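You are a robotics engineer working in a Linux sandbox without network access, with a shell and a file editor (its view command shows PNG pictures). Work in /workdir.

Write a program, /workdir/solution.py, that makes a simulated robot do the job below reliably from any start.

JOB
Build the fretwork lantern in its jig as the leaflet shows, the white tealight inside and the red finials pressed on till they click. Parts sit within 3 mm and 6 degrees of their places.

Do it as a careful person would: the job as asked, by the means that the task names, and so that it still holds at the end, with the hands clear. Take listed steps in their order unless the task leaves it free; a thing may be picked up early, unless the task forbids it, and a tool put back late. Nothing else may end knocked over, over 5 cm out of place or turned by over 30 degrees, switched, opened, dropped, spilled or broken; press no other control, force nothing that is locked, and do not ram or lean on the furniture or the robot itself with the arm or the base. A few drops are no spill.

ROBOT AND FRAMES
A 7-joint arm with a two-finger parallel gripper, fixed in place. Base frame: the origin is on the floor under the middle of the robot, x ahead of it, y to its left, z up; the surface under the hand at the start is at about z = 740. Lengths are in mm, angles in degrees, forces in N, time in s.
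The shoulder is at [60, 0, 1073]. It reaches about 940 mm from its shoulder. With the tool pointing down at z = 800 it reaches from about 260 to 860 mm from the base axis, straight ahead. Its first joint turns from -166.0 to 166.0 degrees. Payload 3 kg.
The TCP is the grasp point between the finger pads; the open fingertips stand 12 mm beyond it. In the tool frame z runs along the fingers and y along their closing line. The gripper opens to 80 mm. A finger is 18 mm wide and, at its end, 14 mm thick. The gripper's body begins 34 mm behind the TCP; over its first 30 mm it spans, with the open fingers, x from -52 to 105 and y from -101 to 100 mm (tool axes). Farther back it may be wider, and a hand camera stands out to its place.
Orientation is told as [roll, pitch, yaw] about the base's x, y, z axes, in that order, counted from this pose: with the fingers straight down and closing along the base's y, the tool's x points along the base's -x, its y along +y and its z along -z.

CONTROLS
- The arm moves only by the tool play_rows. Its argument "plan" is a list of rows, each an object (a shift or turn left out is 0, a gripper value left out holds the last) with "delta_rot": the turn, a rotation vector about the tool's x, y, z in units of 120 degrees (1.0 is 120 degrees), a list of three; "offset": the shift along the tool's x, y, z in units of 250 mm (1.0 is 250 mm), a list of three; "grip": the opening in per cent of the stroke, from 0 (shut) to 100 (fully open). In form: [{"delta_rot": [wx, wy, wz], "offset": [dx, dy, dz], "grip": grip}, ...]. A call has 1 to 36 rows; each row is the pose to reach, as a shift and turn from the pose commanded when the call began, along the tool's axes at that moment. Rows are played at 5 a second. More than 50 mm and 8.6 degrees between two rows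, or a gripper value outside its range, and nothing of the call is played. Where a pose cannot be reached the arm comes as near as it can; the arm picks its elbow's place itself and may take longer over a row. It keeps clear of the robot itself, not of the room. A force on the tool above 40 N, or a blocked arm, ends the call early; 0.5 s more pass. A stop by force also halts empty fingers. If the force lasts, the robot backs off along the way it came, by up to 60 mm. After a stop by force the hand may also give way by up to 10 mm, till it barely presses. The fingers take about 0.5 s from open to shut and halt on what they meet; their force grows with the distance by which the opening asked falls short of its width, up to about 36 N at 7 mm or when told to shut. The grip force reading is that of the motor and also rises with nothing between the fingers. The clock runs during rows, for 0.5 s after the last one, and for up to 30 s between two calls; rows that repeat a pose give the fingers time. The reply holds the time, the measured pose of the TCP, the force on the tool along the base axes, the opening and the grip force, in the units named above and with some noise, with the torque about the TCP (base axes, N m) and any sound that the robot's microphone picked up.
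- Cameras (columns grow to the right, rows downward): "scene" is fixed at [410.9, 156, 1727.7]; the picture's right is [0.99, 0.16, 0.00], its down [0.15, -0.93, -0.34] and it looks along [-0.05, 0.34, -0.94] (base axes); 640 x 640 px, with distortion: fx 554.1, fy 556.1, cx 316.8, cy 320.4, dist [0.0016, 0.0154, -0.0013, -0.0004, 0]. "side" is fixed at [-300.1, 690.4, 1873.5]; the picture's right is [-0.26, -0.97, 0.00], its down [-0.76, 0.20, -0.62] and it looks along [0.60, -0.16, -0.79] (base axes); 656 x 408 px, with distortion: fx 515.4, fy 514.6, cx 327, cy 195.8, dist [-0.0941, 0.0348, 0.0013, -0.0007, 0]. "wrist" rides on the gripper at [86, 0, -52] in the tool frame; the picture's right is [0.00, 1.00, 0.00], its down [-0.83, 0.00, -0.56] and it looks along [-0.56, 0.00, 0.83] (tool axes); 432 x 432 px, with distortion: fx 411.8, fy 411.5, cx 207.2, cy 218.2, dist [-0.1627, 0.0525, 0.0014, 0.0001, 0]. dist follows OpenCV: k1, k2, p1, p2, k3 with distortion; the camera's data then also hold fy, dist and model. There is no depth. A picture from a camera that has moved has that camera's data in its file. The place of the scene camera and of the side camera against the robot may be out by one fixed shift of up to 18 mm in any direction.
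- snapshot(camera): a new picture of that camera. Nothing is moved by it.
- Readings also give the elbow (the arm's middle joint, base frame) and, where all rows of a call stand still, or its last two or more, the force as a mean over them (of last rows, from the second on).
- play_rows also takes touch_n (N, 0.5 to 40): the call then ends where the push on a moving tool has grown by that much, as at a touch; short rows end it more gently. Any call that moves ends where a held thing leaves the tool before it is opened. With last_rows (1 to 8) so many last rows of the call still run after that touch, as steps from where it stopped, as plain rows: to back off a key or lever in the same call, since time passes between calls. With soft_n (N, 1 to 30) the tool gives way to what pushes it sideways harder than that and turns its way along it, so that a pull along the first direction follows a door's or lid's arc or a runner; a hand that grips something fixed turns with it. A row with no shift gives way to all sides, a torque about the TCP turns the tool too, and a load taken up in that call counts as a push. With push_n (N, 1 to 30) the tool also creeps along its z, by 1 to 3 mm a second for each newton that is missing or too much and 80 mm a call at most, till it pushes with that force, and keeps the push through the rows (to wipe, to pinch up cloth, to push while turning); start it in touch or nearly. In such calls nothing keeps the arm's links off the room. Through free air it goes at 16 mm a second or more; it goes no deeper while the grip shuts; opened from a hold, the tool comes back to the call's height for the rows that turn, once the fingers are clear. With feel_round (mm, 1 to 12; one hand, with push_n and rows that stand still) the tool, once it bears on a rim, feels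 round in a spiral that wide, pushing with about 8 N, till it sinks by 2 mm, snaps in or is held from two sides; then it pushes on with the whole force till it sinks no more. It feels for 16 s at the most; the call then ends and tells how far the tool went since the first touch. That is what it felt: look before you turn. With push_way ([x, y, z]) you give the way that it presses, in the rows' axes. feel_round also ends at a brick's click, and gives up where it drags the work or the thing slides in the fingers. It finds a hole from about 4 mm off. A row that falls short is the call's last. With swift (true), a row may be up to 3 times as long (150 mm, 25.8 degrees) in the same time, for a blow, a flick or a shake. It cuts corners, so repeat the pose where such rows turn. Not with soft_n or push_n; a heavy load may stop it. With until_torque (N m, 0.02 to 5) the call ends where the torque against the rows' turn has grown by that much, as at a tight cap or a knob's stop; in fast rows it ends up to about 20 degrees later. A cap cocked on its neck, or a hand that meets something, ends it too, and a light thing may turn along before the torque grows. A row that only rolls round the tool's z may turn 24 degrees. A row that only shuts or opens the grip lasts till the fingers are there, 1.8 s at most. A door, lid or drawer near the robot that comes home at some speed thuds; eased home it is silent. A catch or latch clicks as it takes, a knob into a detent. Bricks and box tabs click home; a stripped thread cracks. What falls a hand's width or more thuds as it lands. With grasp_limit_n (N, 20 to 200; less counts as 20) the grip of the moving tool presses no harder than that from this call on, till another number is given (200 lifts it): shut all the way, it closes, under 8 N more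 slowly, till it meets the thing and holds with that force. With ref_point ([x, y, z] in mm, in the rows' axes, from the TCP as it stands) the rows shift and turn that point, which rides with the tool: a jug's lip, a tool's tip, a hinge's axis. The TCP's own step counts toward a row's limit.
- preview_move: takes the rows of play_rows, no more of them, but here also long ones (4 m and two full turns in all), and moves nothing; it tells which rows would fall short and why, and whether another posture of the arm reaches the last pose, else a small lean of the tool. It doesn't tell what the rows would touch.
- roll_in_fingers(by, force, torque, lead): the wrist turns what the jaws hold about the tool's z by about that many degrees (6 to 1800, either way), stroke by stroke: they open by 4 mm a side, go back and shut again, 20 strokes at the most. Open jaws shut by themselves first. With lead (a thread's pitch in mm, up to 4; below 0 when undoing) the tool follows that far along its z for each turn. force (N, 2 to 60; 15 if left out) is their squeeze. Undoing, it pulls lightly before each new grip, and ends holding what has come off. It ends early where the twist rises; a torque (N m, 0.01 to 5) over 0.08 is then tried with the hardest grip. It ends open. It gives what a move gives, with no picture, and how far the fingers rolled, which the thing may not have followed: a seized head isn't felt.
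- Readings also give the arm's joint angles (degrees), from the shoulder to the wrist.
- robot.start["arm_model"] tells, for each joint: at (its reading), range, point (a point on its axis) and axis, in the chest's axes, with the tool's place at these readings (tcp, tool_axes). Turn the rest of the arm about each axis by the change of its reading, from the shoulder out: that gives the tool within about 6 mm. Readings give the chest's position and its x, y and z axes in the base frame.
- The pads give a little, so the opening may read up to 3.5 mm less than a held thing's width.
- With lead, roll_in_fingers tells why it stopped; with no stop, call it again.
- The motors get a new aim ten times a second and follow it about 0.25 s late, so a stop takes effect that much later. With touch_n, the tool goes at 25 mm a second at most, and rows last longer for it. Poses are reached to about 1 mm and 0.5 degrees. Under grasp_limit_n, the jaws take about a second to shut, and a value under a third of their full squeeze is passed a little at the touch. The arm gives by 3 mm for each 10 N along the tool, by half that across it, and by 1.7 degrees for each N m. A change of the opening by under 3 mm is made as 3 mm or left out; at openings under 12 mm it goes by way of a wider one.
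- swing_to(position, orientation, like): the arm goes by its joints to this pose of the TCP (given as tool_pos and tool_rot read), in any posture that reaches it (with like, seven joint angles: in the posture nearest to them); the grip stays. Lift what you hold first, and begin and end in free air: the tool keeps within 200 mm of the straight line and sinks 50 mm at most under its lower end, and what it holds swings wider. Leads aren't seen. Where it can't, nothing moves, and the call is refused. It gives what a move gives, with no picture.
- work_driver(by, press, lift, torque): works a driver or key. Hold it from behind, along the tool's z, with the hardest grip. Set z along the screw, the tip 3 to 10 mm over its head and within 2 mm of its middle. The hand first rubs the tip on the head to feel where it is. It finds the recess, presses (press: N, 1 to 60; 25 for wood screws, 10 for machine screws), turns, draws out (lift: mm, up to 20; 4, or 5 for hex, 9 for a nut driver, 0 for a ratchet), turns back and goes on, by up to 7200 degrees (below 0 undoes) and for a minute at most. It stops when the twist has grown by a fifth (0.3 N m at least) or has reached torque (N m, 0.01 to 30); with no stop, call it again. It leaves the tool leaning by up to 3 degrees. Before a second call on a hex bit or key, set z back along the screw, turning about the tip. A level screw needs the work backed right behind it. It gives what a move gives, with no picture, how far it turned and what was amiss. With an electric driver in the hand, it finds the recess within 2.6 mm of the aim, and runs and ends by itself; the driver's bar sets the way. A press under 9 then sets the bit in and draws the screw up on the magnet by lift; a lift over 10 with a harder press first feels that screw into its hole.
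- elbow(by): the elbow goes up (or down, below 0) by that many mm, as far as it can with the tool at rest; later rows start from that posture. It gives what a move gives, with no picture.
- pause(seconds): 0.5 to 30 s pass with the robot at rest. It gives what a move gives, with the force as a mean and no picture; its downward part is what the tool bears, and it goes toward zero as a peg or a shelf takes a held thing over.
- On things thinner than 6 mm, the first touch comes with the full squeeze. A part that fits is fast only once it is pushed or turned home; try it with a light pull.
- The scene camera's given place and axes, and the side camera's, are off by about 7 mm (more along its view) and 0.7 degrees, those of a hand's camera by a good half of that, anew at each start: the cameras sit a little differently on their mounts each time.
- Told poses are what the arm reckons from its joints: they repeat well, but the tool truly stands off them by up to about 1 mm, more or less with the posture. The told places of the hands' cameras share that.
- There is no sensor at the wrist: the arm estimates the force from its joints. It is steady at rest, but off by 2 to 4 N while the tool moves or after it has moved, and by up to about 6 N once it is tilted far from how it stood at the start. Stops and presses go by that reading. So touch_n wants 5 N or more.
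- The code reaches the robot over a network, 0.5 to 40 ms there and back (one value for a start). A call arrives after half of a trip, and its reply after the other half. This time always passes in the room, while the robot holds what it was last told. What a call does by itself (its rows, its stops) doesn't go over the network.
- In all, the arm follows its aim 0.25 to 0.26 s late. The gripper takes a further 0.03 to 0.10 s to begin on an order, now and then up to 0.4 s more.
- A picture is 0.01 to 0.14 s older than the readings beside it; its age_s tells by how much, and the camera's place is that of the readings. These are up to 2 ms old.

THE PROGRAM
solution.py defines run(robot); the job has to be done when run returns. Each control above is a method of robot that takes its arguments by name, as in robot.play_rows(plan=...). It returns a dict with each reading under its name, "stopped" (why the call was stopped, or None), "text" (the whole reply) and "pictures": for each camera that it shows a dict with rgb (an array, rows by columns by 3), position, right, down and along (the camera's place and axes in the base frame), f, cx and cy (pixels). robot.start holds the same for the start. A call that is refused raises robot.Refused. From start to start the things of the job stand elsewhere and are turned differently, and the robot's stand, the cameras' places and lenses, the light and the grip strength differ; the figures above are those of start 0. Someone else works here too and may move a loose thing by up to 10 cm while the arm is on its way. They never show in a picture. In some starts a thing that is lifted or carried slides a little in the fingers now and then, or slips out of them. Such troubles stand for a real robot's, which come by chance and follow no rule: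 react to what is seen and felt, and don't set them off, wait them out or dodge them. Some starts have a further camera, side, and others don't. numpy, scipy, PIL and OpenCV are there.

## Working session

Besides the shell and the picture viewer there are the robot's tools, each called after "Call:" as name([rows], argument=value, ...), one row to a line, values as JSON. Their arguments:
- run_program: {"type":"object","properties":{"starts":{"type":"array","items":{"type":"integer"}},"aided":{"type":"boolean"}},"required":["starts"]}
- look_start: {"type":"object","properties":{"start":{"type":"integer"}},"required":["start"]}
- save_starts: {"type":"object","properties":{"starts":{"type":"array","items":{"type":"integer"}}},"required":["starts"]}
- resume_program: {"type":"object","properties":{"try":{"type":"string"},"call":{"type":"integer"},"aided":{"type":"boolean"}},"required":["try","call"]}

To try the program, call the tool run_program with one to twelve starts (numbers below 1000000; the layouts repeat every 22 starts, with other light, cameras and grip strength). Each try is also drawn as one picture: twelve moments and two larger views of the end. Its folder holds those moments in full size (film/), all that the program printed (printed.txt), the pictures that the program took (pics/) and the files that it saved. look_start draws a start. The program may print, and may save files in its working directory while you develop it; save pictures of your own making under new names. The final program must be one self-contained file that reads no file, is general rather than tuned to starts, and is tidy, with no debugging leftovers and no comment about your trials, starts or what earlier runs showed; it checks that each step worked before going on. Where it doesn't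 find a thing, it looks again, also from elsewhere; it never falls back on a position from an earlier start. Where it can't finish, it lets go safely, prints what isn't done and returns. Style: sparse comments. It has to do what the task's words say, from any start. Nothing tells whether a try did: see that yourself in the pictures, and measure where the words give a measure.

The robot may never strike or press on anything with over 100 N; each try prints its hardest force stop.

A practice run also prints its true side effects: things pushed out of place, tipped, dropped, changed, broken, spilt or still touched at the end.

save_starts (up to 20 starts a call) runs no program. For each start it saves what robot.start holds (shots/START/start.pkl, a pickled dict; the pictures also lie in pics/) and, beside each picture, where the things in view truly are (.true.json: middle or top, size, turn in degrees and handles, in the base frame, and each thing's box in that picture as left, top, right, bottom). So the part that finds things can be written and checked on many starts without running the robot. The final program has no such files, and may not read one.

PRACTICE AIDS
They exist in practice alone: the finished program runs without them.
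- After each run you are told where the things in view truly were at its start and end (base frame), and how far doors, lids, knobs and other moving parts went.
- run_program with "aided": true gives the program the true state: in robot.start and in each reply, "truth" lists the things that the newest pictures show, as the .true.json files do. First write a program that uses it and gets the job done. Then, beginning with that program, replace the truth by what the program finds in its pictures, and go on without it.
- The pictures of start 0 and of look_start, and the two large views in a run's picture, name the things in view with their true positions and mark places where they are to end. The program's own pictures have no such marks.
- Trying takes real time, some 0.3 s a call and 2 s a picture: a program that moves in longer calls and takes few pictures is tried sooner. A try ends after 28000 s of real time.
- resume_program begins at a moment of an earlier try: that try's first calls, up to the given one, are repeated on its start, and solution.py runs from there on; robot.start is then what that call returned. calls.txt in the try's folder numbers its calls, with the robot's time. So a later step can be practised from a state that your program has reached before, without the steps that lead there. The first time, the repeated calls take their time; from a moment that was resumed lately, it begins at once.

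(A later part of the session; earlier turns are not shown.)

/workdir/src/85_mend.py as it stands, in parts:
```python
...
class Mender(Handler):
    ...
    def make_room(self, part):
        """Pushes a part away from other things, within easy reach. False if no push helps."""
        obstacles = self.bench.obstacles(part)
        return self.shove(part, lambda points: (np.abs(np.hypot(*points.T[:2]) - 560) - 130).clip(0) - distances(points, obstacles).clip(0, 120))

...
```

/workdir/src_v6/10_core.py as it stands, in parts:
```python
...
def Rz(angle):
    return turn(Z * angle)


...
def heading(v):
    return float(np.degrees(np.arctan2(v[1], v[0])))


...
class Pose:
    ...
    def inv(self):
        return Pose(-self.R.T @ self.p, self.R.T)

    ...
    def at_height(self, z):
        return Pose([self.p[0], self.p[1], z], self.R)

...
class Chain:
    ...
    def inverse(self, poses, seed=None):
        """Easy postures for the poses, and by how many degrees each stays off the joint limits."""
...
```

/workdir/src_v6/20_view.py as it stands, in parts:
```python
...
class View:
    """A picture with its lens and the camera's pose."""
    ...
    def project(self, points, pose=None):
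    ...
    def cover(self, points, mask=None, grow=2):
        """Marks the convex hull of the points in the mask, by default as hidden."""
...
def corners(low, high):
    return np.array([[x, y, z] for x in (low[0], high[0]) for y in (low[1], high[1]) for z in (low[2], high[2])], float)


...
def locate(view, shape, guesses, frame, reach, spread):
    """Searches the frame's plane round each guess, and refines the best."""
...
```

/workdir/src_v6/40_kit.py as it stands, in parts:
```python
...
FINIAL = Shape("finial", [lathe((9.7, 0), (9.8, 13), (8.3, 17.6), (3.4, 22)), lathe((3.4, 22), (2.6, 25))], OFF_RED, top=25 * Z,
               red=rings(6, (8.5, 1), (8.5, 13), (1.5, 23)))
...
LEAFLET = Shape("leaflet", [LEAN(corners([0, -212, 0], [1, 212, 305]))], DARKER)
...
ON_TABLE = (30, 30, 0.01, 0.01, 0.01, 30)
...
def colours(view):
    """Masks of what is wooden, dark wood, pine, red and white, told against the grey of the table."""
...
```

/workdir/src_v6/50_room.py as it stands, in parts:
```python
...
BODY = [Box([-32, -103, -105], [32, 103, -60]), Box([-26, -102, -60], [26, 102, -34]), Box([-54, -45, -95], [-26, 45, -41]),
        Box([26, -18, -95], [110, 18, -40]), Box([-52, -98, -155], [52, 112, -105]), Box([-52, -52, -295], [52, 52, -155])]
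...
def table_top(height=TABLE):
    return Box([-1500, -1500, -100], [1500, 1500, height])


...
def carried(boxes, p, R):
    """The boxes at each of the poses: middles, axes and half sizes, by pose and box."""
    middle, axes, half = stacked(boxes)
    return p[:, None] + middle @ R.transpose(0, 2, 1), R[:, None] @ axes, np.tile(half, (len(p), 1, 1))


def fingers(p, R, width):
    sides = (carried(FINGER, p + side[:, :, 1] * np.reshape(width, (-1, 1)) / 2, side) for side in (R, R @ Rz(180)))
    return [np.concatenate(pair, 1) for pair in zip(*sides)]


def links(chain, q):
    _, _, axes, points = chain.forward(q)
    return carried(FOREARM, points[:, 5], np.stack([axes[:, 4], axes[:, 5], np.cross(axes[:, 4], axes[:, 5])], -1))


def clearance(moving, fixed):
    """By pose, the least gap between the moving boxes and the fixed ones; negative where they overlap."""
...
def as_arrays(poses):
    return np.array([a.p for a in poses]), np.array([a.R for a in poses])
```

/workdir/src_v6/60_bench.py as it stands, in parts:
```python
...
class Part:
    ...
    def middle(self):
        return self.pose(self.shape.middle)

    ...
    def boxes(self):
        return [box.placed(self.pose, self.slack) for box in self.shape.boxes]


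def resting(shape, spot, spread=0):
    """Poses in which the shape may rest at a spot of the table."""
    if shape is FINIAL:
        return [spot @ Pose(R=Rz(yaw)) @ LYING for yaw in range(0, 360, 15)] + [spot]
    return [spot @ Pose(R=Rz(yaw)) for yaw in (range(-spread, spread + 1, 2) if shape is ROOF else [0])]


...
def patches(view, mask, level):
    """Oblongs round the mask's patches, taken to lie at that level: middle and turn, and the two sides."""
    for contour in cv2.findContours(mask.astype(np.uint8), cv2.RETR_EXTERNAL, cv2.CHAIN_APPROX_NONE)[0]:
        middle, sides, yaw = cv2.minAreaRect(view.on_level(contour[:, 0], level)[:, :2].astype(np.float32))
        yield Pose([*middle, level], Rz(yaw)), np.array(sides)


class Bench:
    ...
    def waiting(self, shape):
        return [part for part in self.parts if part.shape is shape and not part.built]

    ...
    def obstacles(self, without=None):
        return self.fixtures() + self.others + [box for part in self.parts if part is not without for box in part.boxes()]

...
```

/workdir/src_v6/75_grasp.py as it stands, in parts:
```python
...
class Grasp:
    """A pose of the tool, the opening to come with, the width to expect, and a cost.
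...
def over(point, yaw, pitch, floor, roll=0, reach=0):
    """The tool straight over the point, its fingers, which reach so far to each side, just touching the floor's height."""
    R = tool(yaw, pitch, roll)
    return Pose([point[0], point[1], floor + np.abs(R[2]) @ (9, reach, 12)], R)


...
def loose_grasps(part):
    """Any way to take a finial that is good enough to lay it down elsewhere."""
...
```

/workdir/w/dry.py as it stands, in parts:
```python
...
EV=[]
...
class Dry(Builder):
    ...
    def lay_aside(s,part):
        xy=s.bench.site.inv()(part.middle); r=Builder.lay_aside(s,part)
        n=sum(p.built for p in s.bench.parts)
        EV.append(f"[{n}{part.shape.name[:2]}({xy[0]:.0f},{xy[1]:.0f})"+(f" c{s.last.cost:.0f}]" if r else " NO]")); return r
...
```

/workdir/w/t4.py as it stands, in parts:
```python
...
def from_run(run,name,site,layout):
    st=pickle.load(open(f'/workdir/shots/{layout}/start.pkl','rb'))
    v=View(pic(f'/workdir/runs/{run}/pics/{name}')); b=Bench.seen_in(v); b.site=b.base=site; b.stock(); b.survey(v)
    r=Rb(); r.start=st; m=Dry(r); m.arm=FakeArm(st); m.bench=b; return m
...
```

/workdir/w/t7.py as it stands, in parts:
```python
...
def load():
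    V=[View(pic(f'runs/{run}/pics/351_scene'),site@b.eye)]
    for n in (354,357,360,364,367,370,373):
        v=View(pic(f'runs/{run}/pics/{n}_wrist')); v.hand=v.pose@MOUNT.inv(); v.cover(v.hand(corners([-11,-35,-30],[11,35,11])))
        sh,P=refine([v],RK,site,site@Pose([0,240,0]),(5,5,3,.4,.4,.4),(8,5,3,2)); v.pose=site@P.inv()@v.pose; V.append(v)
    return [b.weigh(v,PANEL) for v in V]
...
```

View /workdir/w/m.png

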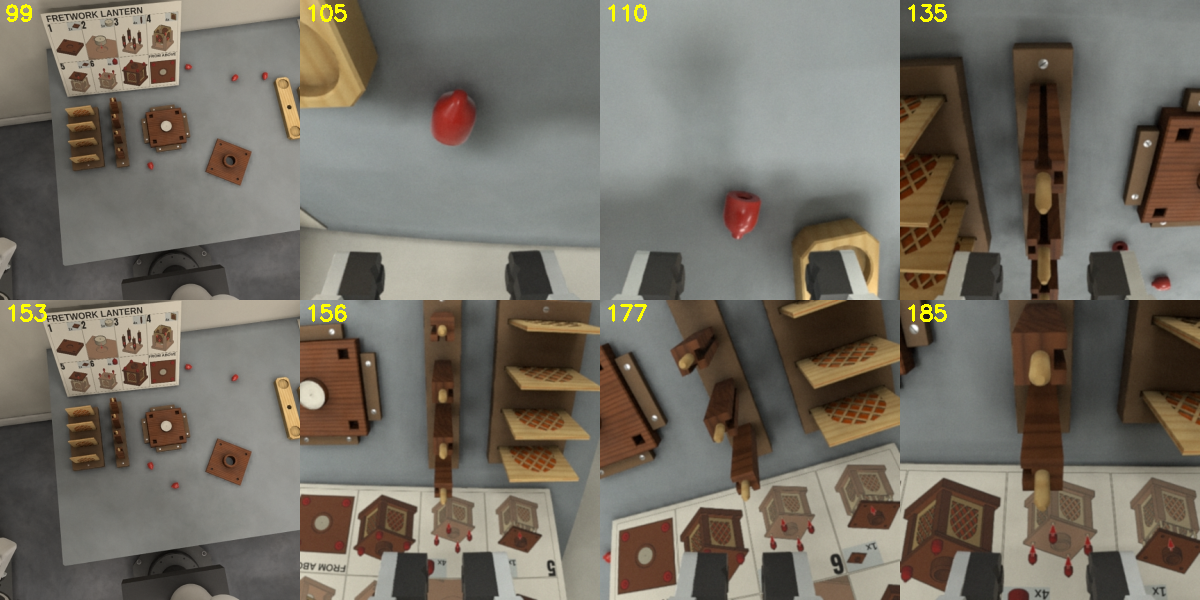

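```bash
cd /workdir; cat > w/t8.py <<'E'
from t4 import *
site=Pose([665,-10,740],Rz(0))
def why(m,part,G=None):
    G=G or loose_grasps(part); obs=m.bench.obstacles(part)
    p,R=as_arrays([g.pose for g in G]); T=table_top(m.bench.table)
    tips=clearance(fingers(p,R,[g.opening for g in G]),obs); body=clearance(carried(BODY,p,R),obs); bt=clearance(carried(BODY,p,R),[T])
    q,spare=m.arm.chain.inverse([g.pose for g in G]); wr=clearance(links(m.arm.chain,q),obs+[T])
    mg=np.min([tips-0.8,body-2.5,bt-2.5,spare-4,wr-5],0); print('  feasible',(mg>0).sum())
    for i in np.argsort(-mg)[:4]: print('  ',m.bench.site.inv()(p[i]).round(),(m.bench.site.R.T@R[i])[:,2].round(2),(m.bench.site.R.T@R[i])[:,1].round(2),'cost',round(G[i].cost),'tips',tips[i].round(1),'body',body[i].round(1),bt[i].round(1),'spare',spare[i].round(),'wr',wr[i].round())
if __name__=='__main__':
  for run in ('035_start102','033_start80','034_start14'):
    f=sorted(glob.glob(f'runs/{run}/pics/0*_scene.png'))[1].split('/')[-1][:-4]
    m=from_run(run,f,site,14); b=m.bench
    fin=min(b.waiting(FINIAL),key=lambda p:np.linalg.norm(p.middle[:2]-(891,-135)))
    print(run,'leaflet',b.leaflet.p.round(1),round(b.leaflet.yaw,1),'finial',site.inv()(fin.middle).round(1),round(heading(fin.pose.R[:,2])),[(site.inv()(o.pose.p).round()[:2],o.half.round()[:2]) for o in b.others])
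    why(m,fin); EV.clear(); print('  ',m.lay_aside(fin) or m.make_room(fin),EV)
E
python3 w/t8.py; python3 - <<'E'
import json,glob
for f in glob.glob('/workdir/shots/14/pics/*.true.json'):
    t=json.load(open(f)); t=t if isinstance(t,list) else t.get('things',t)
    print([ (x['centre'],x['yaw'],x.get('size')) for x in t if x['name']=='leaflet'])
E
```

```text
035_start102 leaflet [166.1 134.1  -0. ] -1.8 finial [ 153.6 -289.4    9.8] 121 [(array([  60., -509.]), array([ 6., 22.])), (array([   6., -457.]), array([120.,  32.])), (array([ 217., -127.]), array([ 8., 10.]))]
  feasible 476
   [ 147. -300.   17.] [ 0.31 -0.26 -0.91] [-0.63 -0.77  0.  ] cost 20 tips 40.0 body 40.0 32.4 spare 33.0 wr 40.0
   [ 154. -290.   19.] [ 0.35 -0.2  -0.91] [-0.49 -0.87  0.  ] cost 22 tips 40.0 body 40.0 34.9 spare 33.0 wr 40.0
   [ 148. -301.   17.] [ 0.35 -0.2  -0.91] [-0.49 -0.87  0.  ] cost 28 tips 32.2 body 40.0 32.4 spare 33.0 wr 40.0
   [ 145. -299.   17.] [ 0.26 -0.31 -0.91] [-0.76 -0.65 -0.  ] cost 16 tips 40.0 body 40.0 32.4 spare 33.0 wr 40.0
   True ['[0fi(154,-289) c4]']
033_start80 leaflet [167.4 134.3  -0. ] -1.8 finial [ 225.2 -124.8    9.8] -108 [(array([  10., -520.]), array([25., 82.])), (array([   7., -459.]), array([121.,  31.]))]
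  feasible 2
   [ 233. -133.   17.] [ 0.52  0.46 -0.72] [ 0.66 -0.75  0.  ] cost 30 tips 12.9 body 5.8 9.2 spare 11.0 wr 40.0
   [ 225. -124.   19.] [ 0.52  0.46 -0.71] [ 0.59 -0.8  -0.09] cost 35 tips 12.0 body 4.4 6.5 spare 20.0 wr 40.0
   [ 225. -124.   19.] [ 0.43  0.55 -0.71] [ 0.72 -0.69 -0.09] cost 28 tips 15.8 body 3.7 6.5 spare 0.0 wr 40.0
   [ 225. -124.   20.] [ 0.59  0.36 -0.72] [ 0.52 -0.85  0.  ] cost 32 tips 9.8 body -1.5 11.7 spare 25.0 wr 40.0
   True ['[0fi(225,-125) c30]']
034_start14 leaflet [168.9 134.6  -0. ] -1.7 finial [ 226.4 -124.5    9.8] -107 [(array([   7., -458.]), array([ 32., 122.]))]
  feasible 2
   [ 227. -124.   19.] [ 0.51  0.48 -0.71] [ 0.61 -0.78 -0.09] cost 35 tips 12.0 body 6.1 6.5 spare 17.0 wr 40.0
   [ 235. -132.   17.] [ 0.51  0.48 -0.72] [ 0.68 -0.73  0.  ] cost 30 tips 12.9 body 7.6 9.2 spare 6.0 wr 40.0
   [ 227. -124.   20.] [ 0.58  0.38 -0.72] [ 0.55 -0.84 -0.  ] cost 32 tips 10.0 body 0.3 11.7 spare 25.0 wr 40.0
   [ 233. -134.   17.] [ 0.58  0.38 -0.72] [ 0.55 -0.84 -0.  ] cost 38 tips 10.5 body -0.8 9.2 spare 20.0 wr 40.0
   True ['[0fi(226,-124) c30]']
[]
[]
[]
```

```bash
cd /workdir; cat > w/t9.py <<'E'
from t8 import *
ims=[]
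for run in ('035_start102','033_start80'):
    fs=sorted(glob.glob(f'runs/{run}/pics/*_scene.png'))[1:]
    m=from_run(run,fs[0].split('/')[-1][:-4],site,14); b=m.bench
    for f in fs[:3]:
        v=View(pic(f[:-4]),site@b.eye); v.cover((site@b.leaflet)(LEAFLET.boxes[0].corners(6))); c=colours(v)
        for spot,sides in patches(v,c['red'],750):
            if np.linalg.norm(spot.p[:2]-(891,-135))<30:
                sp=spot.at_height(740); sh,P=locate(v,FINIAL,resting(FINIAL,sp),sp,5,ON_TABLE); print(run,f[-13:],sides.round(),round(sh,2),P(FINIAL.middle).round())
        u=v.project([891,-135,750]).astype(int); cr=lambda a:cv2.resize(np.ascontiguousarray(a[u[1]-20:u[1]+20,u[0]-20:u[0]+20]),(200,200),interpolation=cv2.INTER_NEAREST)
    im=v.rgb.copy(); im[v.hidden>0]//=2; im[c['red']]=(255,0,255); ims+=[cr(v.rgb),cr(im)]
cv2.imwrite('w/m.png',np.hstack(ims)[...,::-1])
fin=min(b.waiting(FINIAL),key=lambda p:np.linalg.norm(p.middle[:2]-(891,-135)))
axis=heading(fin.pose.R[:,2]); G=[]
for yaw in range(0,360,5):
    for pitch in (34,39,44,48):
        for roll,rise in ((0,0),(0,3.5),(7,0),(-7,0)):
            G.append(Grasp(over(fin.pose([0,0,10]),axis+yaw,pitch,fin.middle[2]-8.5+rise,roll,28),24,3,pitch))
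why(m,fin,G)
E
python3 w/t9.py
```

```text
035_start102 004_scene.png [14. 19.] 0.5 [ 888. -133.  750.]
035_start102 068_scene.png [14. 19.] 0.5 [ 889. -133.  750.]
035_start102 099_scene.png [14. 19.] 0.5 [ 888. -133.  750.]
033_start80 006_scene.png [24. 20.] 1.0 [ 890. -135.  750.]
033_start80 069_scene.png [24. 20.] 1.0 [ 890. -135.  750.]
  feasible 3
   [ 226. -124.   19.] [ 0.48  0.51 -0.71] [ 0.66 -0.75 -0.09] cost 44 tips 13.0 body 6.9 6.4 spare 13.0 wr 40.0
   [ 226. -124.   19.] [ 0.43  0.47 -0.77] [ 0.65 -0.75 -0.09] cost 39 tips 12.5 body 4.6 12.3 spare 9.0 wr 40.0
   [ 226. -124.   19.] [ 0.52  0.46 -0.71] [ 0.59 -0.8  -0.09] cost 44 tips 12.1 body 3.9 6.4 spare 20.0 wr 40.0
   [ 226. -124.   16.] [ 0.6   0.44 -0.67] [ 0.6 -0.8  0. ] cost 48 tips 12.3 body 2.4 3.3 spare 23.0 wr 40.0
```

View /workdir/w/m.png

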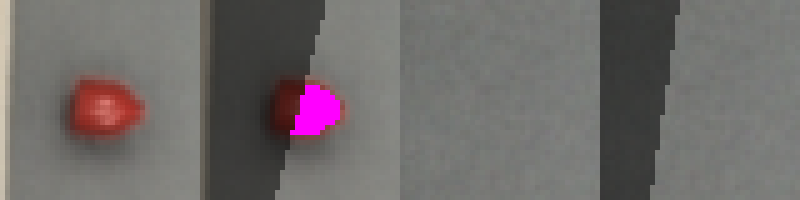

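```bash
cd /workdir && ls src dev w | head -120 && wc -l src/* && cat mk
```

```text
dev:
debug.py
drop.py
e1.py
e2.py
e3.py
e4.py
e5.py
e6.py
e7.py
e8.py
e9.py
f1.py
f2.py
lib0.py
p1.py
p2.py
p3.py
p4.py
res.py
t1.py

src:
10_core.py
20_view.py
30_arm.py
40_kit.py
50_room.py
60_bench.py
70_hand.py
75_grasp.py
80_take.py
85_mend.py
90_job.py

w:
a.png
all.txt
b.png
ba.py
ba2.py
cache
cam.py
conf.py
d1.npy
dry.py
durs.py
env.py
far.py
fing.py
geo.py
geo2.py
h3.py
h4.py
hard.py
hold.py
hold2.py
hold3.py
hunt.py
hunt2.py
kin.py
lay.py
log.pkl
m.png
m0.png
m1.png
m2.png
m3.png
mc.py
mc0.txt
mc1.txt
mc2.txt
meas.py
mkres.py
mont.py
ov.py
pm.py
rep.py
show.py
sites.py
slides.py
slips.py
strays.py
sub.py
sum.sh
t.py
t1.py
t2.py
t3.py
t4.py
t5.py
t6.py
t7.py
t8.py
t9.py
white.py
why.py
  142 src/10_core.py
  250 src/20_view.py
   94 src/30_arm.py
  124 src/40_kit.py
   62 src/50_room.py
  194 src/60_bench.py
  143 src/70_hand.py
  108 src/75_grasp.py
  230 src/80_take.py
  201 src/85_mend.py
  149 src/90_job.py
 1697 total
#!/bin/bash
cd /workdir
if [ "$1" = final ]; then cat src/*.py | grep -v '^ *note(' > solution.py; else cat src/*.py dev/debug.py "$@" > solution.py; fi
python3 -m pyflakes solution.py 2>/dev/null | head; python3 -c "import ast;ast.parse(open('solution.py').read())"; wc -l solution.py
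```

```bash
cd /workdir && cat src/60_bench.py
```

```text
# ---------------------------------------------------------------- the things on the table

class Part:
    """A part's pose, how far it may be from there, whether it lies any old way, and whether it is built in."""

    def __init__(self, shape, pose, slack, astray=False):
        self.shape, self.pose, self.slack, self.astray, self.built = shape, pose, slack, astray, False

    @property
    def middle(self):
        return self.pose(self.shape.middle)

    def same_as(self, other):
        return (self.shape is other.shape and np.linalg.norm(self.middle - other.middle) < 3
                and self.pose.R[:, 2] @ other.pose.R[:, 2] > np.cos(np.radians(4)))

    def boxes(self):
        return [box.placed(self.pose, self.slack) for box in self.shape.boxes]


def resting(shape, spot, spread=0):
    """Poses in which the shape may rest at a spot of the table."""
    if shape is FINIAL:
        return [spot @ Pose(R=Rz(yaw)) @ LYING for yaw in range(0, 360, 15)] + [spot]
    return [spot @ Pose(R=Rz(yaw)) for yaw in (range(-spread, spread + 1, 2) if shape is ROOF else [0])]


def alike(shape, pose):
    """The poses, turned about the shape's own axis, that look like this one."""
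    return [pose @ Pose(R=Rz(yaw)) for yaw in range(0, 360, {POST: 90, ROOF: 90, PANEL: 180}.get(shape, 5))]


def right_way_up(views, pose):
    """A panel's pose, or that pose end over end: whichever has the windows where the views are darker."""
    def lightness(pose):
        return sum(np.log(view.sample(view.project(pose(PANEL.dabs["dark"]))) + 4)[:, 1].sum() for view in views if view.hand)
    return min((pose, pose @ Pose(PANEL.top, turn(180 * Y))), key=lightness)


def sunk(points):
    """How deep points in the site's frame lie in the table, the jig or a rack."""
    inside = [(box.half - np.abs(points - box.pose.p)).min(-1) for box in JIG + RACKS]
    return np.max(inside + [-points[..., 2]], axis=0).clip(0, 10)


def support(views, shape, site, p, R):
    """For each pose, how well the views' evidence bears out the shape's colours."""
    if len(p) > BATCH:
        return np.concatenate([support(views, shape, site, p[i:i + BATCH], R[i:i + BATCH]) for i in range(0, len(p), BATCH)])
    total = STEADY.get(shape, 0) * (R[:, 2, 2] - 1)
    for colour, dabs in shape.dabs.items():
        points = p[:, None] + dabs @ R.transpose(0, 2, 1)
        total -= 0.15 * len(views) * sunk(site.inv()(points)).sum(1)
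        for view in views:
            uv = view.project(points)
            total += np.where(view.sees(uv) & view.unblocked(points, uv), view.nearest(uv, view.evidence[colour]), -0.1).sum(1)
    return total


def hunches(views, shape, site, rng):
    """Random poses that put a point of the shape on the ray of a pixel of its colour that nothing known accounts for."""
    p, R, count = [np.zeros((0, 3))], [np.zeros((0, 3, 3))], 32000 // len(views)
    for view in views:
        for colour, dabs in shape.dabs.items():
            pixels = np.argwhere(view.evidence[colour] > 0.8)[:, ::-1]
            pixels = pixels[np.linalg.norm(view.on_level(pixels, site.p[2]) - site.p, axis=1) < 520] if len(pixels) else pixels
            if len(pixels):
                tumble = 0.12 if shape in STEADY else 1
                R.append(Rotation.from_quat(rng.normal(size=(count, 4)) * (tumble, tumble, 1, 1)).as_matrix())
                points = view.on_level(rng.choice(pixels, count), site.p[2] + 200 * rng.random(count) ** 2)
                p.append(points - (R[-1] @ rng.choice(dabs, count)[..., None])[..., 0])
    return np.vstack(p), np.vstack(R)


def track_down(views, shape, site, guesses):
    """The pose, of any kind, in which the views show a part that the bench does not know; first the share of its edges that agree."""
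    rng = np.random.default_rng(len(views))
    p, R = hunches(views, shape, site, rng)
    score = support(views, shape, site, p, R)
    for scale in np.geomspace(1, 0.05, 24):
        keep = np.argsort(-score)[:int(300 * scale)]
        p, R, score = p[keep], R[keep], score[keep]
        for _ in range(12 if len(p) else 0):
            flip = 90 * np.eye(3)[rng.integers(3, size=len(p))] * rng.choice([0, 0, 0, 0, 0, 1, -1, 2], (len(p), 1))
            size = scale * rng.random((len(p), 1))
            new_R = R @ turn(flip) @ turn(20 * size * rng.normal(size=p.shape))
            new_p = p + (R - new_R) @ shape.middle + 14 * size * rng.normal(size=p.shape)
            new_score = support(views, shape, site, new_p, new_R)
            up = new_score > score
            p[up], R[up], score[up] = new_p[up], new_R[up], new_score[up]
    close = [view for view in views if view.hand]
    starts = [Pose(p[i], R[i] @ Rz(roll)) for i in np.argsort(-score)[:3] if score[i] > 0 for roll in ((0, 30, 60) if shape is POST else [0])]
    if starts and shape is FINIAL:
        starts = resting(FINIAL, Pose(starts[0](shape.middle) - 10 * Z))[::3]
    fits = [refine(close, shape, pose, Pose(pose(shape.middle)), (5, 5, 5, 6, 6, 6), (6, 4, 2.5, 1.5)) for pose in starts + guesses]
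    note("tracked", None, -np.sort(-score)[:3], np.array([share for share, _ in fits]))
    return best(fits + [(0, None)])


def patches(view, mask, level):
    """Oblongs round the mask's patches, taken to lie at that level: middle and turn, and the two sides."""
    for contour in cv2.findContours(mask.astype(np.uint8), cv2.RETR_EXTERNAL, cv2.CHAIN_APPROX_NONE)[0]:
        middle, sides, yaw = cv2.minAreaRect(view.on_level(contour[:, 0], level)[:, :2].astype(np.float32))
        yield Pose([*middle, level], Rz(yaw)), np.array(sides)


class Bench:
    """Where the jig, the parts and the things to keep clear of are."""

    def __init__(self, site, eye, leaflet):
        self.site, self.base, self.eye, self.leaflet = site, site, eye, leaflet
        self.parts, self.others = [], []

    @classmethod
    def seen_in(cls, view):
        """From a picture of the scene camera; None if it does not show the jig, the racks and the leaflet."""
        site, match = find_site(view, view.on_level(view.centre, TABLE)[0], 300, range(0, 360, 4))
        share, site = refine([view], SITE, site, site, (15, 15, 15, 0.7, 0.7, 3), (8, 5, 3, 2, 1.5))
        eye, site = site.inv() @ view.pose, Pose(site.p, Rz(site.yaw)).at_height(TABLE)
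        view.pose = site @ eye
        middle = site @ Pose([200, 0, 0])
        agreed, leaflet = locate(view, LEAFLET, [middle.turned(middle, yaw) for yaw in range(-12, 13, 2)], middle, 200, ON_TABLE)
        note("bench", None, match, share, agreed)
        return cls(site, eye, site.inv() @ leaflet) if match > 0.6 and min(share, agreed) > 0.4 else None

    @property
    def table(self):
        return self.site.p[2]

    def stock(self):
        self.parts = [Part(shape, self.site @ place, 1.0)
                      for shape, places in ((POST, POST_PLACES), (PANEL, PANEL_PLACES)) for place in places]

    def waiting(self, shape):
        return [part for part in self.parts if part.shape is shape and not part.built]

    def count(self, shape):
        return sum(part.shape is shape and part.built for part in self.parts)

    def fixtures(self):
        return [box.placed(self.site) for box in JIG + RACKS] + [box.placed(self.site @ self.leaflet, 4) for box in LEAFLET_STAND]

    def obstacles(self, without=None):
        return self.fixtures() + self.others + [box for part in self.parts if part is not without for box in part.boxes()]

    def weigh(self, view, shape):
        """Notes in the view, for each colour of the shape, where it is news (1), accounted for (0) or absent (-1)."""
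        view.block(self.obstacles() + [table_top(self.table)])
        masks = colours(view)
        for colour in shape.dabs:
            boxes = self.others + [LEAFLET.boxes[0].placed(self.site @ self.leaflet, 4)] + [JIG[2].placed(self.site)] * (colour == "dark")
            known = np.zeros_like(view.hidden)
            for part in self.parts:
                dabs = part.shape.dabs.get(colour, ())
                boxes += [Box(dabs.min(0) - 4, dabs.max(0) + 4, part.pose)] if len(dabs) else []
            for box in boxes:
                view.cover(box.corners(), known)
            seen = np.clip(2.5 * cv2.GaussianBlur(masks[colour].astype(np.float32), (0, 0), 1.5) - 0.3, 0, 1)
            view.evidence[colour] = seen * (known == 0) + seen - 1
        return view

    def missing(self):
        return [shape for shape, count in KIT.items() for _ in range(count - sum(part.shape is shape for part in self.parts))]

    def survey(self, view, tidy=True):
        """Finds the loose parts afresh in a picture from the scene camera; on a tidy bench, also the things that lie about."""
        view.pose = self.site @ self.eye
        known = [part for part in self.parts if part.shape in LOOSE and not (part.built or part.astray)]
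        self.parts = [part for part in self.parts if part not in known]
        masks = self.search(view, known)
        if tidy:
            rest = cv2.morphologyEx(((masks["wood"] | masks["red"]) & (view.hidden == 0)).astype(np.uint8), cv2.MORPH_OPEN, np.ones((5, 5)))
            self.others = [Box([*-sides / 2 - 2, -20], [*sides / 2 + 2, 5], spot) for spot, sides in patches(view, rest, self.table + 20)]
        view.hidden[:] = 0

    def search(self, view, known=()):
        """Adds the loose parts that the picture shows, and hides in it all that is accounted for."""
        view.cover((self.site @ self.leaflet)(LEAFLET.boxes[0].corners(6)))
        for box in [box.placed(self.site) for box in JIG + RACKS] + [box for part in self.parts for box in part.boxes()]:
            view.cover(box.corners(), grow=1)
        masks = colours(view)
        for shape, colour, height, least, most in ((TEALIGHT, "white", 17, 20, 50), (ROOF, "wood", 10, 105, 155), (FINIAL, "red", 10, 6, 34)):
            spots = [spot.at_height(self.table) for spot, sides in patches(view, masks[colour], self.table + height)
                     if least < sides.min() and sides.max() < most and spot.gap(self.site)[0] < 600]
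            for spot in sorted(spots, key=lambda spot: spot.gap(self.site)[0]):
                share, pose = locate(view, shape, resting(shape, spot, 4), spot, 5, ON_TABLE)
                part = Part(shape, pose, 3.0)
                if share > 0.5 and shape in self.missing():
                    same = [old for old in known if old.shape is shape and np.linalg.norm(old.middle - part.middle) < 6]
                    self.parts.append(same[0] if same else part)
                    view.cover(pose(np.vstack(shape.pieces)), grow=3)
        return masks
```

```bash
cd /workdir && cat src/10_core.py src/20_view.py src/30_arm.py
```

```text
"""Builds the fretwork lantern: tealight, posts, panels, roof, finials."""
import contextlib
import itertools

import cv2
import numpy as np
from scipy import ndimage
from scipy.optimize import least_squares
from scipy.spatial.transform import Rotation

X, Y, Z = np.eye(3)
TOOL_DOWN = np.diag([-1.0, 1.0, -1.0])


class Trouble(Exception):
    """A step that could not be done."""


class Mishap(Trouble):
    """Something went wrong that a fresh look may put right."""


def vec(*v):
    return np.array(v, float)


def unit(v):
    return v / np.linalg.norm(v, axis=-1, keepdims=True)


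def turn(rotvec):
    return Rotation.from_rotvec(np.asarray(rotvec, float), degrees=True).as_matrix()


def turn_of(R):
    return Rotation.from_matrix(R).as_rotvec(degrees=True)


def Rz(angle):
    return turn(Z * angle)


def tool(yaw, pitch=0.0, roll=0.0):
    return Rotation.from_euler("xyz", [roll, pitch, yaw], degrees=True).as_matrix() @ TOOL_DOWN


def heading(v):
    return float(np.degrees(np.arctan2(v[1], v[0])))


def wrap(angle, period=360.0):
    return (angle + period / 2) % period - period / 2


def best(scored):
    return max(scored, key=lambda item: item[0])


class Pose:
    def __init__(self, p=(0, 0, 0), R=np.eye(3)):
        self.p, self.R = np.array(p, float), np.array(R, float)

    def __matmul__(self, other):
        return Pose(self(other.p), self.R @ other.R)

    def __call__(self, points):
        return np.asarray(points, float) @ self.R.T + self.p

    def __add__(self, shift):
        return Pose(self.p + shift, self.R)

    def inv(self):
        return Pose(-self.R.T @ self.p, self.R.T)

    def nudged(self, d):
        """Shifted by d[:3] and turned by d[3:], both in its own axes."""
        return self @ Pose(d[:3], turn(d[3:6]))

    def toward(self, other, share):
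        return Pose(self.p + (other.p - self.p) * share, self.R @ turn(turn_of(self.R.T @ other.R) * share))

    def gap(self, other):
        return np.linalg.norm(other.p - self.p), np.linalg.norm(turn_of(self.R.T @ other.R))

    def at_height(self, z):
        return Pose([self.p[0], self.p[1], z], self.R)

    def turned(self, frame, angle):
        """Turned about the frame's z axis."""
        return frame @ Pose(R=Rz(angle)) @ frame.inv() @ self

    @property
    def yaw(self):
        return heading(self.R[:, 0])


class Chain:
    """Kinematics of the arm, for many postures at once."""

    def __init__(self, start):
        model = start["arm_model"]
        chest = Pose(start["chest position"], np.array(start["chest axes"]).T)
        self.zero = np.array(model["at"])
        self.low, self.high = np.array(model["range"]).T
        self.points = chest(model["point"])
        self.axes = unit(np.array(model["axis"]) @ chest.R.T)
        self.tcp = chest @ Pose(model["tcp"], np.array(model["tool_axes"]).T)
        self.cross = np.array([np.cross(a, np.eye(3)).T for a in self.axes])

    def forward(self, q):
        angle = np.radians(np.atleast_2d(q) - self.zero)
        R, t = np.tile(np.eye(3), (len(angle), 1, 1)), np.zeros((len(angle), 3))
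        axes, points = [], []
        for a, axis, point, K in zip(angle.T, self.axes, self.points, self.cross):
            axes.append(R @ axis)
            points.append(R @ point + t)
            R = R @ (np.eye(3) + np.sin(a)[:, None, None] * K + (1 - np.cos(a))[:, None, None] * (K @ K))
            t = points[-1] - R @ point
        return R @ self.tcp.p + t, R @ self.tcp.R, np.stack(axes, 1), np.stack(points, 1)

    def inverse(self, poses, seed=None):
        """Easy postures for the poses, and by how many degrees each stays off the joint limits."""
        p, R = np.array([a.p for a in poses]), np.array([a.R for a in poses])
        if seed is None:
            q = np.tile(vec(0, 15, 0, 115, 0, 50, 0), (len(p), 1))
            wrist = p - 207 * R[:, :, 2]
            q[:, 0] = np.degrees(np.arctan2(wrist[:, 1], wrist[:, 0] - self.points[0, 0]))
            middle = (self.low[6] + self.high[6]) / 2
            q[:, 6] = middle + wrap(q[:, 0] - np.degrees(np.arctan2(-R[:, 0, 1], R[:, 1, 1])) - middle)
        else:
            q = np.broadcast_to(seed, (len(p), 7)).copy()
        for step in range(40):
            p_now, R_now, axes, points = self.forward(q)
            miss = np.c_[(p - p_now) / 300, Rotation.from_matrix(R @ R_now.transpose(0, 2, 1)).as_rotvec()]
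            J = np.concatenate([np.cross(axes, p_now[:, None] - points) / 300, axes], 2).transpose(0, 2, 1)
            wish = np.clip(self.low + 25 - q, 0, None) - np.clip(q - self.high + 25, 0, None)
            wish = np.radians(wish - np.clip(q * vec(0, 0, 0.3, 0, 0.06, 0, 0), -4, 4)) * (step < 32)
            gain = np.linalg.solve(J @ J.transpose(0, 2, 1) + 1e-3 * np.eye(6), miss[..., None] - J @ wish[..., None])
            dq = np.degrees(wish + (J.transpose(0, 2, 1) @ gain)[..., 0])
            q = np.clip(q + dq / np.maximum(1, np.abs(dq).max(1, keepdims=True) / 20), self.low, self.high)
        spare = np.minimum(q - self.low - vec(0, 0, 0, 24, 0, 0, 0), self.high - q).min(1)
        return q, np.where(np.abs(miss).max(1) < 2e-3, spare, -1.0)


# ---------------------------------------------------------------- pictures

class View:
    """A picture with its lens and the camera's pose."""

    def __init__(self, picture, pose=None):
        self.rgb = np.asarray(picture["rgb"])
        self.smooth = cv2.GaussianBlur(self.rgb.astype(np.float32), (0, 0), 0.6)
        axes = np.array([picture["right"], picture["down"], picture["along"]]).T
        self.pose = pose or Pose(picture["position"], Rotation.from_matrix(axes).as_matrix())
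        self.focal = vec(picture["f"], picture.get("fy", picture["f"]))
        self.centre = vec(picture["cx"], picture["cy"])
        self.dist = np.array(picture.get("dist", np.zeros(5)), float)
        self.hidden = np.zeros(self.rgb.shape[:2], np.uint8)
        self.hand, self.evidence = None, {}
        self.depth = np.full(self.hidden.shape, np.inf)

    def project(self, points, pose=None):
        pose = pose or self.pose
        c = (np.asarray(points, float) - pose.p) @ pose.R
        depth = np.maximum(c[..., 2], 1e-3)
        x, y = np.clip(c[..., 0] / depth, -1.2, 1.2), np.clip(c[..., 1] / depth, -1.2, 1.2)
        k1, k2, p1, p2, k3 = self.dist
        r = x * x + y * y
        g = 1 + r * (k1 + r * (k2 + r * k3))
        bent = [x * g + 2 * p1 * x * y + p2 * (r + 2 * x * x), y * g + p1 * (r + 2 * y * y) + 2 * p2 * x * y]
        return np.stack(bent, -1) * self.focal + self.centre

    def rays(self, pixels):
        flat = (np.asarray(pixels, float).reshape(-1, 1, 2) - self.centre) / self.focal
        flat = cv2.undistortPoints(flat, np.eye(3), self.dist)[:, 0]
        return np.c_[flat, np.ones(len(flat))] @ self.pose.R.T

    def on_level(self, pixels, z):
        rays = self.rays(pixels)
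        return self.pose.p + rays * ((z - self.pose.p[2]) / rays[:, 2])[:, None]

    def sample(self, pixels, image=None):
        uv = np.asarray(pixels, np.float32)
        image = self.smooth if image is None else image
        flat = uv.reshape(-1, uv.shape[-2], 2)
        out = cv2.remap(image, flat[..., 0], flat[..., 1], cv2.INTER_LINEAR, borderMode=cv2.BORDER_REPLICATE)
        return out.reshape(uv.shape[:-1] + image.shape[2:])

    def nearest(self, pixels, image):
        at = np.clip(np.rint(pixels), 0, np.array(image.shape[1::-1]) - 1).astype(int)
        return image[at[..., 1], at[..., 0]]

    def sees(self, pixels, border=3):
        inside = ((pixels >= border) & (pixels < np.array(self.rgb.shape[1::-1]) - border)).all(-1)
        return inside & (self.nearest(pixels, self.hidden) == 0)

    def block(self, boxes):
        """Notes for each pixel how far ahead the nearest of the boxes is."""
        rays = self.rays(np.indices(self.depth.shape)[::-1].reshape(2, -1).T)
        ways, depth = unit(rays), self.depth.reshape(-1)
        for box in boxes:
            toward, size = box.pose.p - self.pose.p, box.half @ box.half
            near = np.flatnonzero((ways @ toward) ** 2 > toward @ toward - size)
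            ends = (np.outer((-1, 1), box.half) + toward @ box.pose.R)[..., None] / (rays[near] @ box.pose.R).T
            enter, leave = ends.min(0).max(0), ends.max(0).min(0)
            depth[near] = np.minimum(depth[near], np.where((enter > 0) & (enter < leave), enter, np.inf))

    def unblocked(self, points, pixels):
        return (points - self.pose.p) @ self.pose.R[:, 2] < self.nearest(pixels, self.depth) + 5

    def cover(self, points, mask=None, grow=2):
        """Marks the convex hull of the points in the mask, by default as hidden."""
        mask = self.hidden if mask is None else mask
        hull = cv2.convexHull(np.rint(self.project(points)).astype(np.int32))
        cv2.fillConvexPoly(mask, hull, 1)
        if grow:
            cv2.polylines(mask, [hull], True, 1, 2 * grow + 1)
        return mask


class Edges:
    """Points on a thing's outline: place, direction, way out, and the change of colour on the way out."""

    def __init__(self, at, along, out, change):
        self.at = np.array(at, float).reshape(-1, 3)
        self.along, self.out, self.change = (
            np.broadcast_to(np.asarray(a, float), self.at.shape) for a in (along, out, change))

    def __len__(self):
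        return len(self.at)

    def __add__(self, other):
        return Edges(*(np.vstack(pair) for pair in zip(self.parts(), other.parts())))

    def __radd__(self, zero):
        return self

    def __getitem__(self, pick):
        return Edges(*(a[pick] for a in self.parts()))

    def parts(self):
        return self.at, self.along, self.out, self.change

    def placed(self, pose):
        return Edges(pose(self.at), self.along @ pose.R.T, self.out @ pose.R.T, self.change)

    def facing(self, eye):
        """The sine by which each edge's outer side looks at the eye."""
        return (unit(eye - self.at) * self.out).sum(1)


def line(a, b, out, change, step=2.5):
    a, b = np.asarray(a, float), np.asarray(b, float)
    return Edges(np.linspace(a, b, max(2, int(np.linalg.norm(b - a) / step) + 1)), unit(b - a), out, change)


def circle(centre, radius, change, count=24):
    a = np.linspace(0, 2 * np.pi, count, endpoint=False)
    out = np.c_[np.cos(a), np.sin(a), 0 * a]
    return Edges(np.asarray(centre, float) + radius * out, np.cross(Z, out), out, change)


def oblong(centre, half_x, half_y, change, step=2.5, trim=1.5):
    centre = np.asarray(centre, float)
    return sum(line(centre + s * a * u - (b - trim) * v, centre + s * a * u + (b - trim) * v, s * u, change, step)
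               for a, u, b, v in ((half_x, X, half_y, Y), (half_y, Y, half_x, X)) for s in (1, -1))


def corners(low, high):
    return np.array([[x, y, z] for x in (low[0], high[0]) for y in (low[1], high[1]) for z in (low[2], high[2])], float)


def normals(view, edges):
    uv = view.project(edges.at)
    t = view.project(edges.at + 0.2 * edges.along) - uv
    n = np.c_[-t[:, 1], t[:, 0]] / (np.linalg.norm(t, axis=1, keepdims=True) + 1e-9)
    side = ((view.project(edges.at + 0.2 * edges.out) - uv) * n).sum(1)
    return uv, n * np.where(side < 0, -1, 1)[:, None]


def contrast(step, change):
    """How strongly a colour step is of the expected kind; no expectation takes any step."""
    size = np.linalg.norm(change, axis=-1)
    return np.where(size > 0, (step * change).sum(-1) / (size + 1e-9), 0.6 * np.linalg.norm(step, axis=-1))


def trace(view, edges, reach):
    """Looks across each edge for the step in colour. Gives pixels, normals, found and in view."""
    uv, n = normals(view, edges)
    s = np.arange(-reach - 1.5, reach + 1.6, 0.25)
    profile = view.sample(uv[:, None] + n[:, None] * s[:, None])
    step, s = contrast(profile[:, 4:] - profile[:, :-4], edges.change[:, None]), s[2:-2]
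    best = (step * (1 - 0.4 * (s / (reach + 1)) ** 2)).argmax(1)
    peak = step[np.arange(len(best)), best]
    weight = np.clip(step - 0.6 * peak[:, None], 0, None) * (np.abs(s - s[best][:, None]) < 1.6)
    offset = (weight * s).sum(1) / (weight.sum(1) + 1e-9)
    found = uv + n * offset[:, None]
    seen = view.sees(uv) & view.unblocked(edges.at, uv)
    return found, n, seen & view.sees(found) & (peak > 2.5) & (np.abs(offset) < reach), seen


def response(view, edges, shifts, gap=2.0):
    """For each shift of the edges, how well the picture bears them out (to 1)."""
    uv, n = view.project(edges.at + shifts[:, None]), gap * normals(view, edges)[1]
    step = contrast(view.sample(uv + n) - view.sample(uv - n), edges.change)
    return (np.clip(step / 20, -0.5, 1) * view.sees(uv)).mean(1)


def grid(frame, reach, step):
    """Shifts in the frame's plane."""
    span = step * np.arange(-np.ceil(reach / step), np.ceil(reach / step) + 1)
    return (span[:, None, None] * frame.R[:, 0] + span[:, None] * frame.R[:, 1]).reshape(-1, 3)


def fit(sights, place, spread, reaches=(5, 3, 2, 1.5), start=None):
    """Fits the pose place(x) to (view, edges) pairs; spread is how far each of x is expected to go.

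    Gives x and the share of the edges in view that agree with it.
    """
    spread = np.asarray(spread, float)
    x = np.zeros(len(spread)) if start is None else np.array(start, float)
    for reach in reaches:
        traced = [(view, edges.at, *trace(view, edges.placed(place(x)), reach)) for view, edges in sights]

        def misses(x):
            pose = place(x)
            return np.concatenate([((view.project(pose(at[ok])) - found[ok]) * n[ok]).sum(1)
                                   for view, at, found, n, ok, _ in traced])

        soft = max(0.4, reach / 5)
        x = least_squares(lambda x: np.r_[soften(misses(x), soft), x / spread], x, method="lm", max_nfev=200).x
    in_view = sum(seen.sum() for *_, seen in traced)
    return x, (np.abs(misses(x)) < 1.0).sum() / max(in_view, 8)


def soften(miss, scale):
    """Residuals whose squares add up to a Cauchy loss."""
    return np.sign(miss) * scale * np.sqrt(np.log1p((miss / scale) ** 2))


def lathe(*profile):
    """Points round the z axis for (radius, height) pairs."""
    return np.vstack([circle([0, 0, z], r, 0, 48).at for r, z in profile])


def silhouette(pieces, eye, change, step=2.0):
    """The outline of convex pieces, each given by its points, as seen from the eye."""
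    ahead = unit(np.vstack(pieces).mean(0) - eye)
    across = np.linalg.svd(ahead[None])[2][1:]

    def flat(points):
        return (500 * ((points - eye) @ across.T) / ((points - eye) @ ahead)[:, None]).astype(np.float32)

    rims = [piece[cv2.convexHull(flat(piece), returnPoints=False)[:, 0]] for piece in pieces]
    outline = []
    for rim in rims:
        sides = np.roll(rim, -1, 0) - rim
        ends = np.cumsum(np.linalg.norm(np.cross(sides, ahead), axis=1))
        marks = np.arange(step / 2, ends[-1], step)
        i = np.searchsorted(ends, marks)
        at = rim[i] + sides[i] * (1 - (ends[i] - marks) / np.diff(ends, prepend=0)[i])[:, None]
        out = unit(np.cross(sides[i], at - eye))
        out *= np.sign(((at - rim.mean(0)) * out).sum(1))[:, None]
        free = np.ones(len(at), bool)
        for other in (flat(other) for other in rims if other is not rim):
            free &= [cv2.pointPolygonTest(other, uv.tolist(), True) < -0.5 for uv in flat(at)]
        outline.append(Edges(at, np.cross(out, unit(at - eye)), out, change)[free])
    return sum(outline)


def refine(views, shape, pose, frame, spread, reaches=(5, 3, 2, 1.5)):
    """Fits a shape's pose; spread is its expected shift and turn in the frame. Gives the share that agrees, and the pose."""
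    def place(x):
        return frame.nudged(x) @ frame.inv() @ pose

    x = np.zeros(6)
    for stage in (reaches[:2], reaches[2:]):
        x, share = fit([(view, shape.edges(view, place(x))) for view in views], place, spread, stage, x)
    return share, place(x)


def locate(view, shape, guesses, frame, reach, spread):
    """Searches the frame's plane round each guess, and refines the best."""
    pixel = np.linalg.norm(frame.p - view.pose.p) / view.focal[0]
    gap = np.clip(reach / pixel / 10, 1.5, 4)
    shifts, found = grid(frame, reach, gap * pixel), []
    for guess in guesses:
        score = response(view, shape.edges(view, guess).placed(guess), shifts, gap)
        score -= 0.05 * np.linalg.norm(shifts, axis=1) / reach
        found.append((score.max(), guess, shifts[score.argmax()]))
    found.sort(key=lambda item: -item[0])
    return best(refine([view], shape, guess + shift, frame + shift, spread) for _, guess, shift in found[:3])


# ---------------------------------------------------------------- the arm

FINGER_HALF, FINGER_END, PAD_THICK = 9.0, 9.5, 9.43
TILT = np.radians(34.25)
MOUNT = Pose([86.4, 0, -52], [[0, -np.cos(TILT), -np.sin(TILT)], [1, 0, 0], [0, -np.sin(TILT), np.cos(TILT)]])


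class Arm:
    """Moves and looks in true coordinates, given the joints' zero errors and the camera's true mount."""

    def __init__(self, robot):
        self.robot, self.chain = robot, Chain(robot.start)
        self.mount, self.joint_error = MOUNT, np.zeros(7)
        self.read(robot.start)
        self.aim = self.pose

    def read(self, reply):
        self.reply, self.stopped = reply, reply.get("stopped")
        roll, pitch, yaw = reply["tool_rot"]
        self.told = Pose(reply["tool_pos"], tool(yaw, pitch, roll))
        self.q, self.width = np.array(reply["joint angles"], float), float(reply["width"])
        self.force = np.array(reply["contact_force"], float)
        self.joints = [a[0] for a in self.chain.forward(self.q)[2:]]
        self.pose = self.corrected(self.told, self.joints, self.joint_error)

    @staticmethod
    def corrected(told, joints, error):
        axes, points = joints
        return Pose(told.p + np.radians(error) @ np.cross(axes, told.p - points), turn(error @ axes) @ told.R)

    def play(self, poses, grip=None, **options):
        back = self.aim.inv()
        rows = [{"offset": (d.p / 250).tolist(), "delta_rot": (turn_of(d.R) / 120).tolist()}
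                for d in (back @ pose for pose in poses)]
        if grip is not None:
            for row in rows:
                row["grip"] = float(np.clip(grip / 0.8, 0, 100))
        self.read(self.robot.play_rows(plan=rows, **options))
        self.aim = self.pose if self.stopped else poses[-1]
        return not self.stopped

    def move(self, *path, step=40.0, rest=0, **options):
        """Straight lines through the poses, step mm a row. False if something stopped it."""
        poses, last = [], self.aim
        for goal in path:
            far, round_by = last.gap(goal)
            count = max(1, int(np.ceil(max(far / step, round_by / 8))))
            poses += [last.toward(goal, (i + 1) / count) for i in range(count)]
            last = goal
        poses += [last] * rest
        return all(self.play(poses[i:i + 36], **options) for i in range(0, len(poses), 36))

    def settle(self, goal, point=(0, 0, 0), within=0.6):
        """Takes out what the servos leave over, for a point that rides with the tool."""
        for gain in (1.0, 0.6, 0.5, 0.4):
            miss = goal(point) - self.pose(point)
            if np.linalg.norm(miss * vec(1, 1, 0.4)) < within:
                break
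            self.aim = goal + -gain * miss
            self.move(goal)
        self.aim = goal

    def swing(self, posture):
        path = [Pose(p, R) for p, R in zip(*self.chain.forward(np.linspace(self.q, posture, 12))[:2])]
        angles = Rotation.from_matrix(path[-1].R @ TOOL_DOWN).as_euler("xyz", degrees=True)
        try:
            self.read(self.robot.swing_to(position=path[-1].p.tolist(), orientation=angles.tolist(), like=posture.tolist()))
        except self.robot.Refused:
            note("REFUSED", None, self.q, posture, sys.exc_info()[1])
            return self.move(*path, touch_n=15)
        self.aim = self.pose
        return not self.stopped

    def grip(self, opening, limit=200):
        self.play([self.aim] * 2, opening, grasp_limit_n=limit)
        return self.width

    def look(self):
        picture = self.robot.snapshot(camera="wrist")["pictures"]["wrist"]
        view = View(picture)
        view.told = Pose(self.told.p, view.pose.R @ MOUNT.R.T)
        view.joints, view.width = self.joints, self.width
        view.hand = self.corrected(view.told, self.joints, self.joint_error)
        view.pose = view.hand @ self.mount
        for side in (1, -1):
            inner = side * (self.width / 2 - 1.5)
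            view.cover(view.hand(corners([-10, inner, -12], [10, inner + side * 17, FINGER_END + 1])))
            view.cover(view.hand(corners([-11, inner + side * 8, -30], [11, inner + side * 30, -4])))
        return view

    def overview(self, camera="scene"):
        return View(self.robot.snapshot(camera=camera)["pictures"][camera])
```

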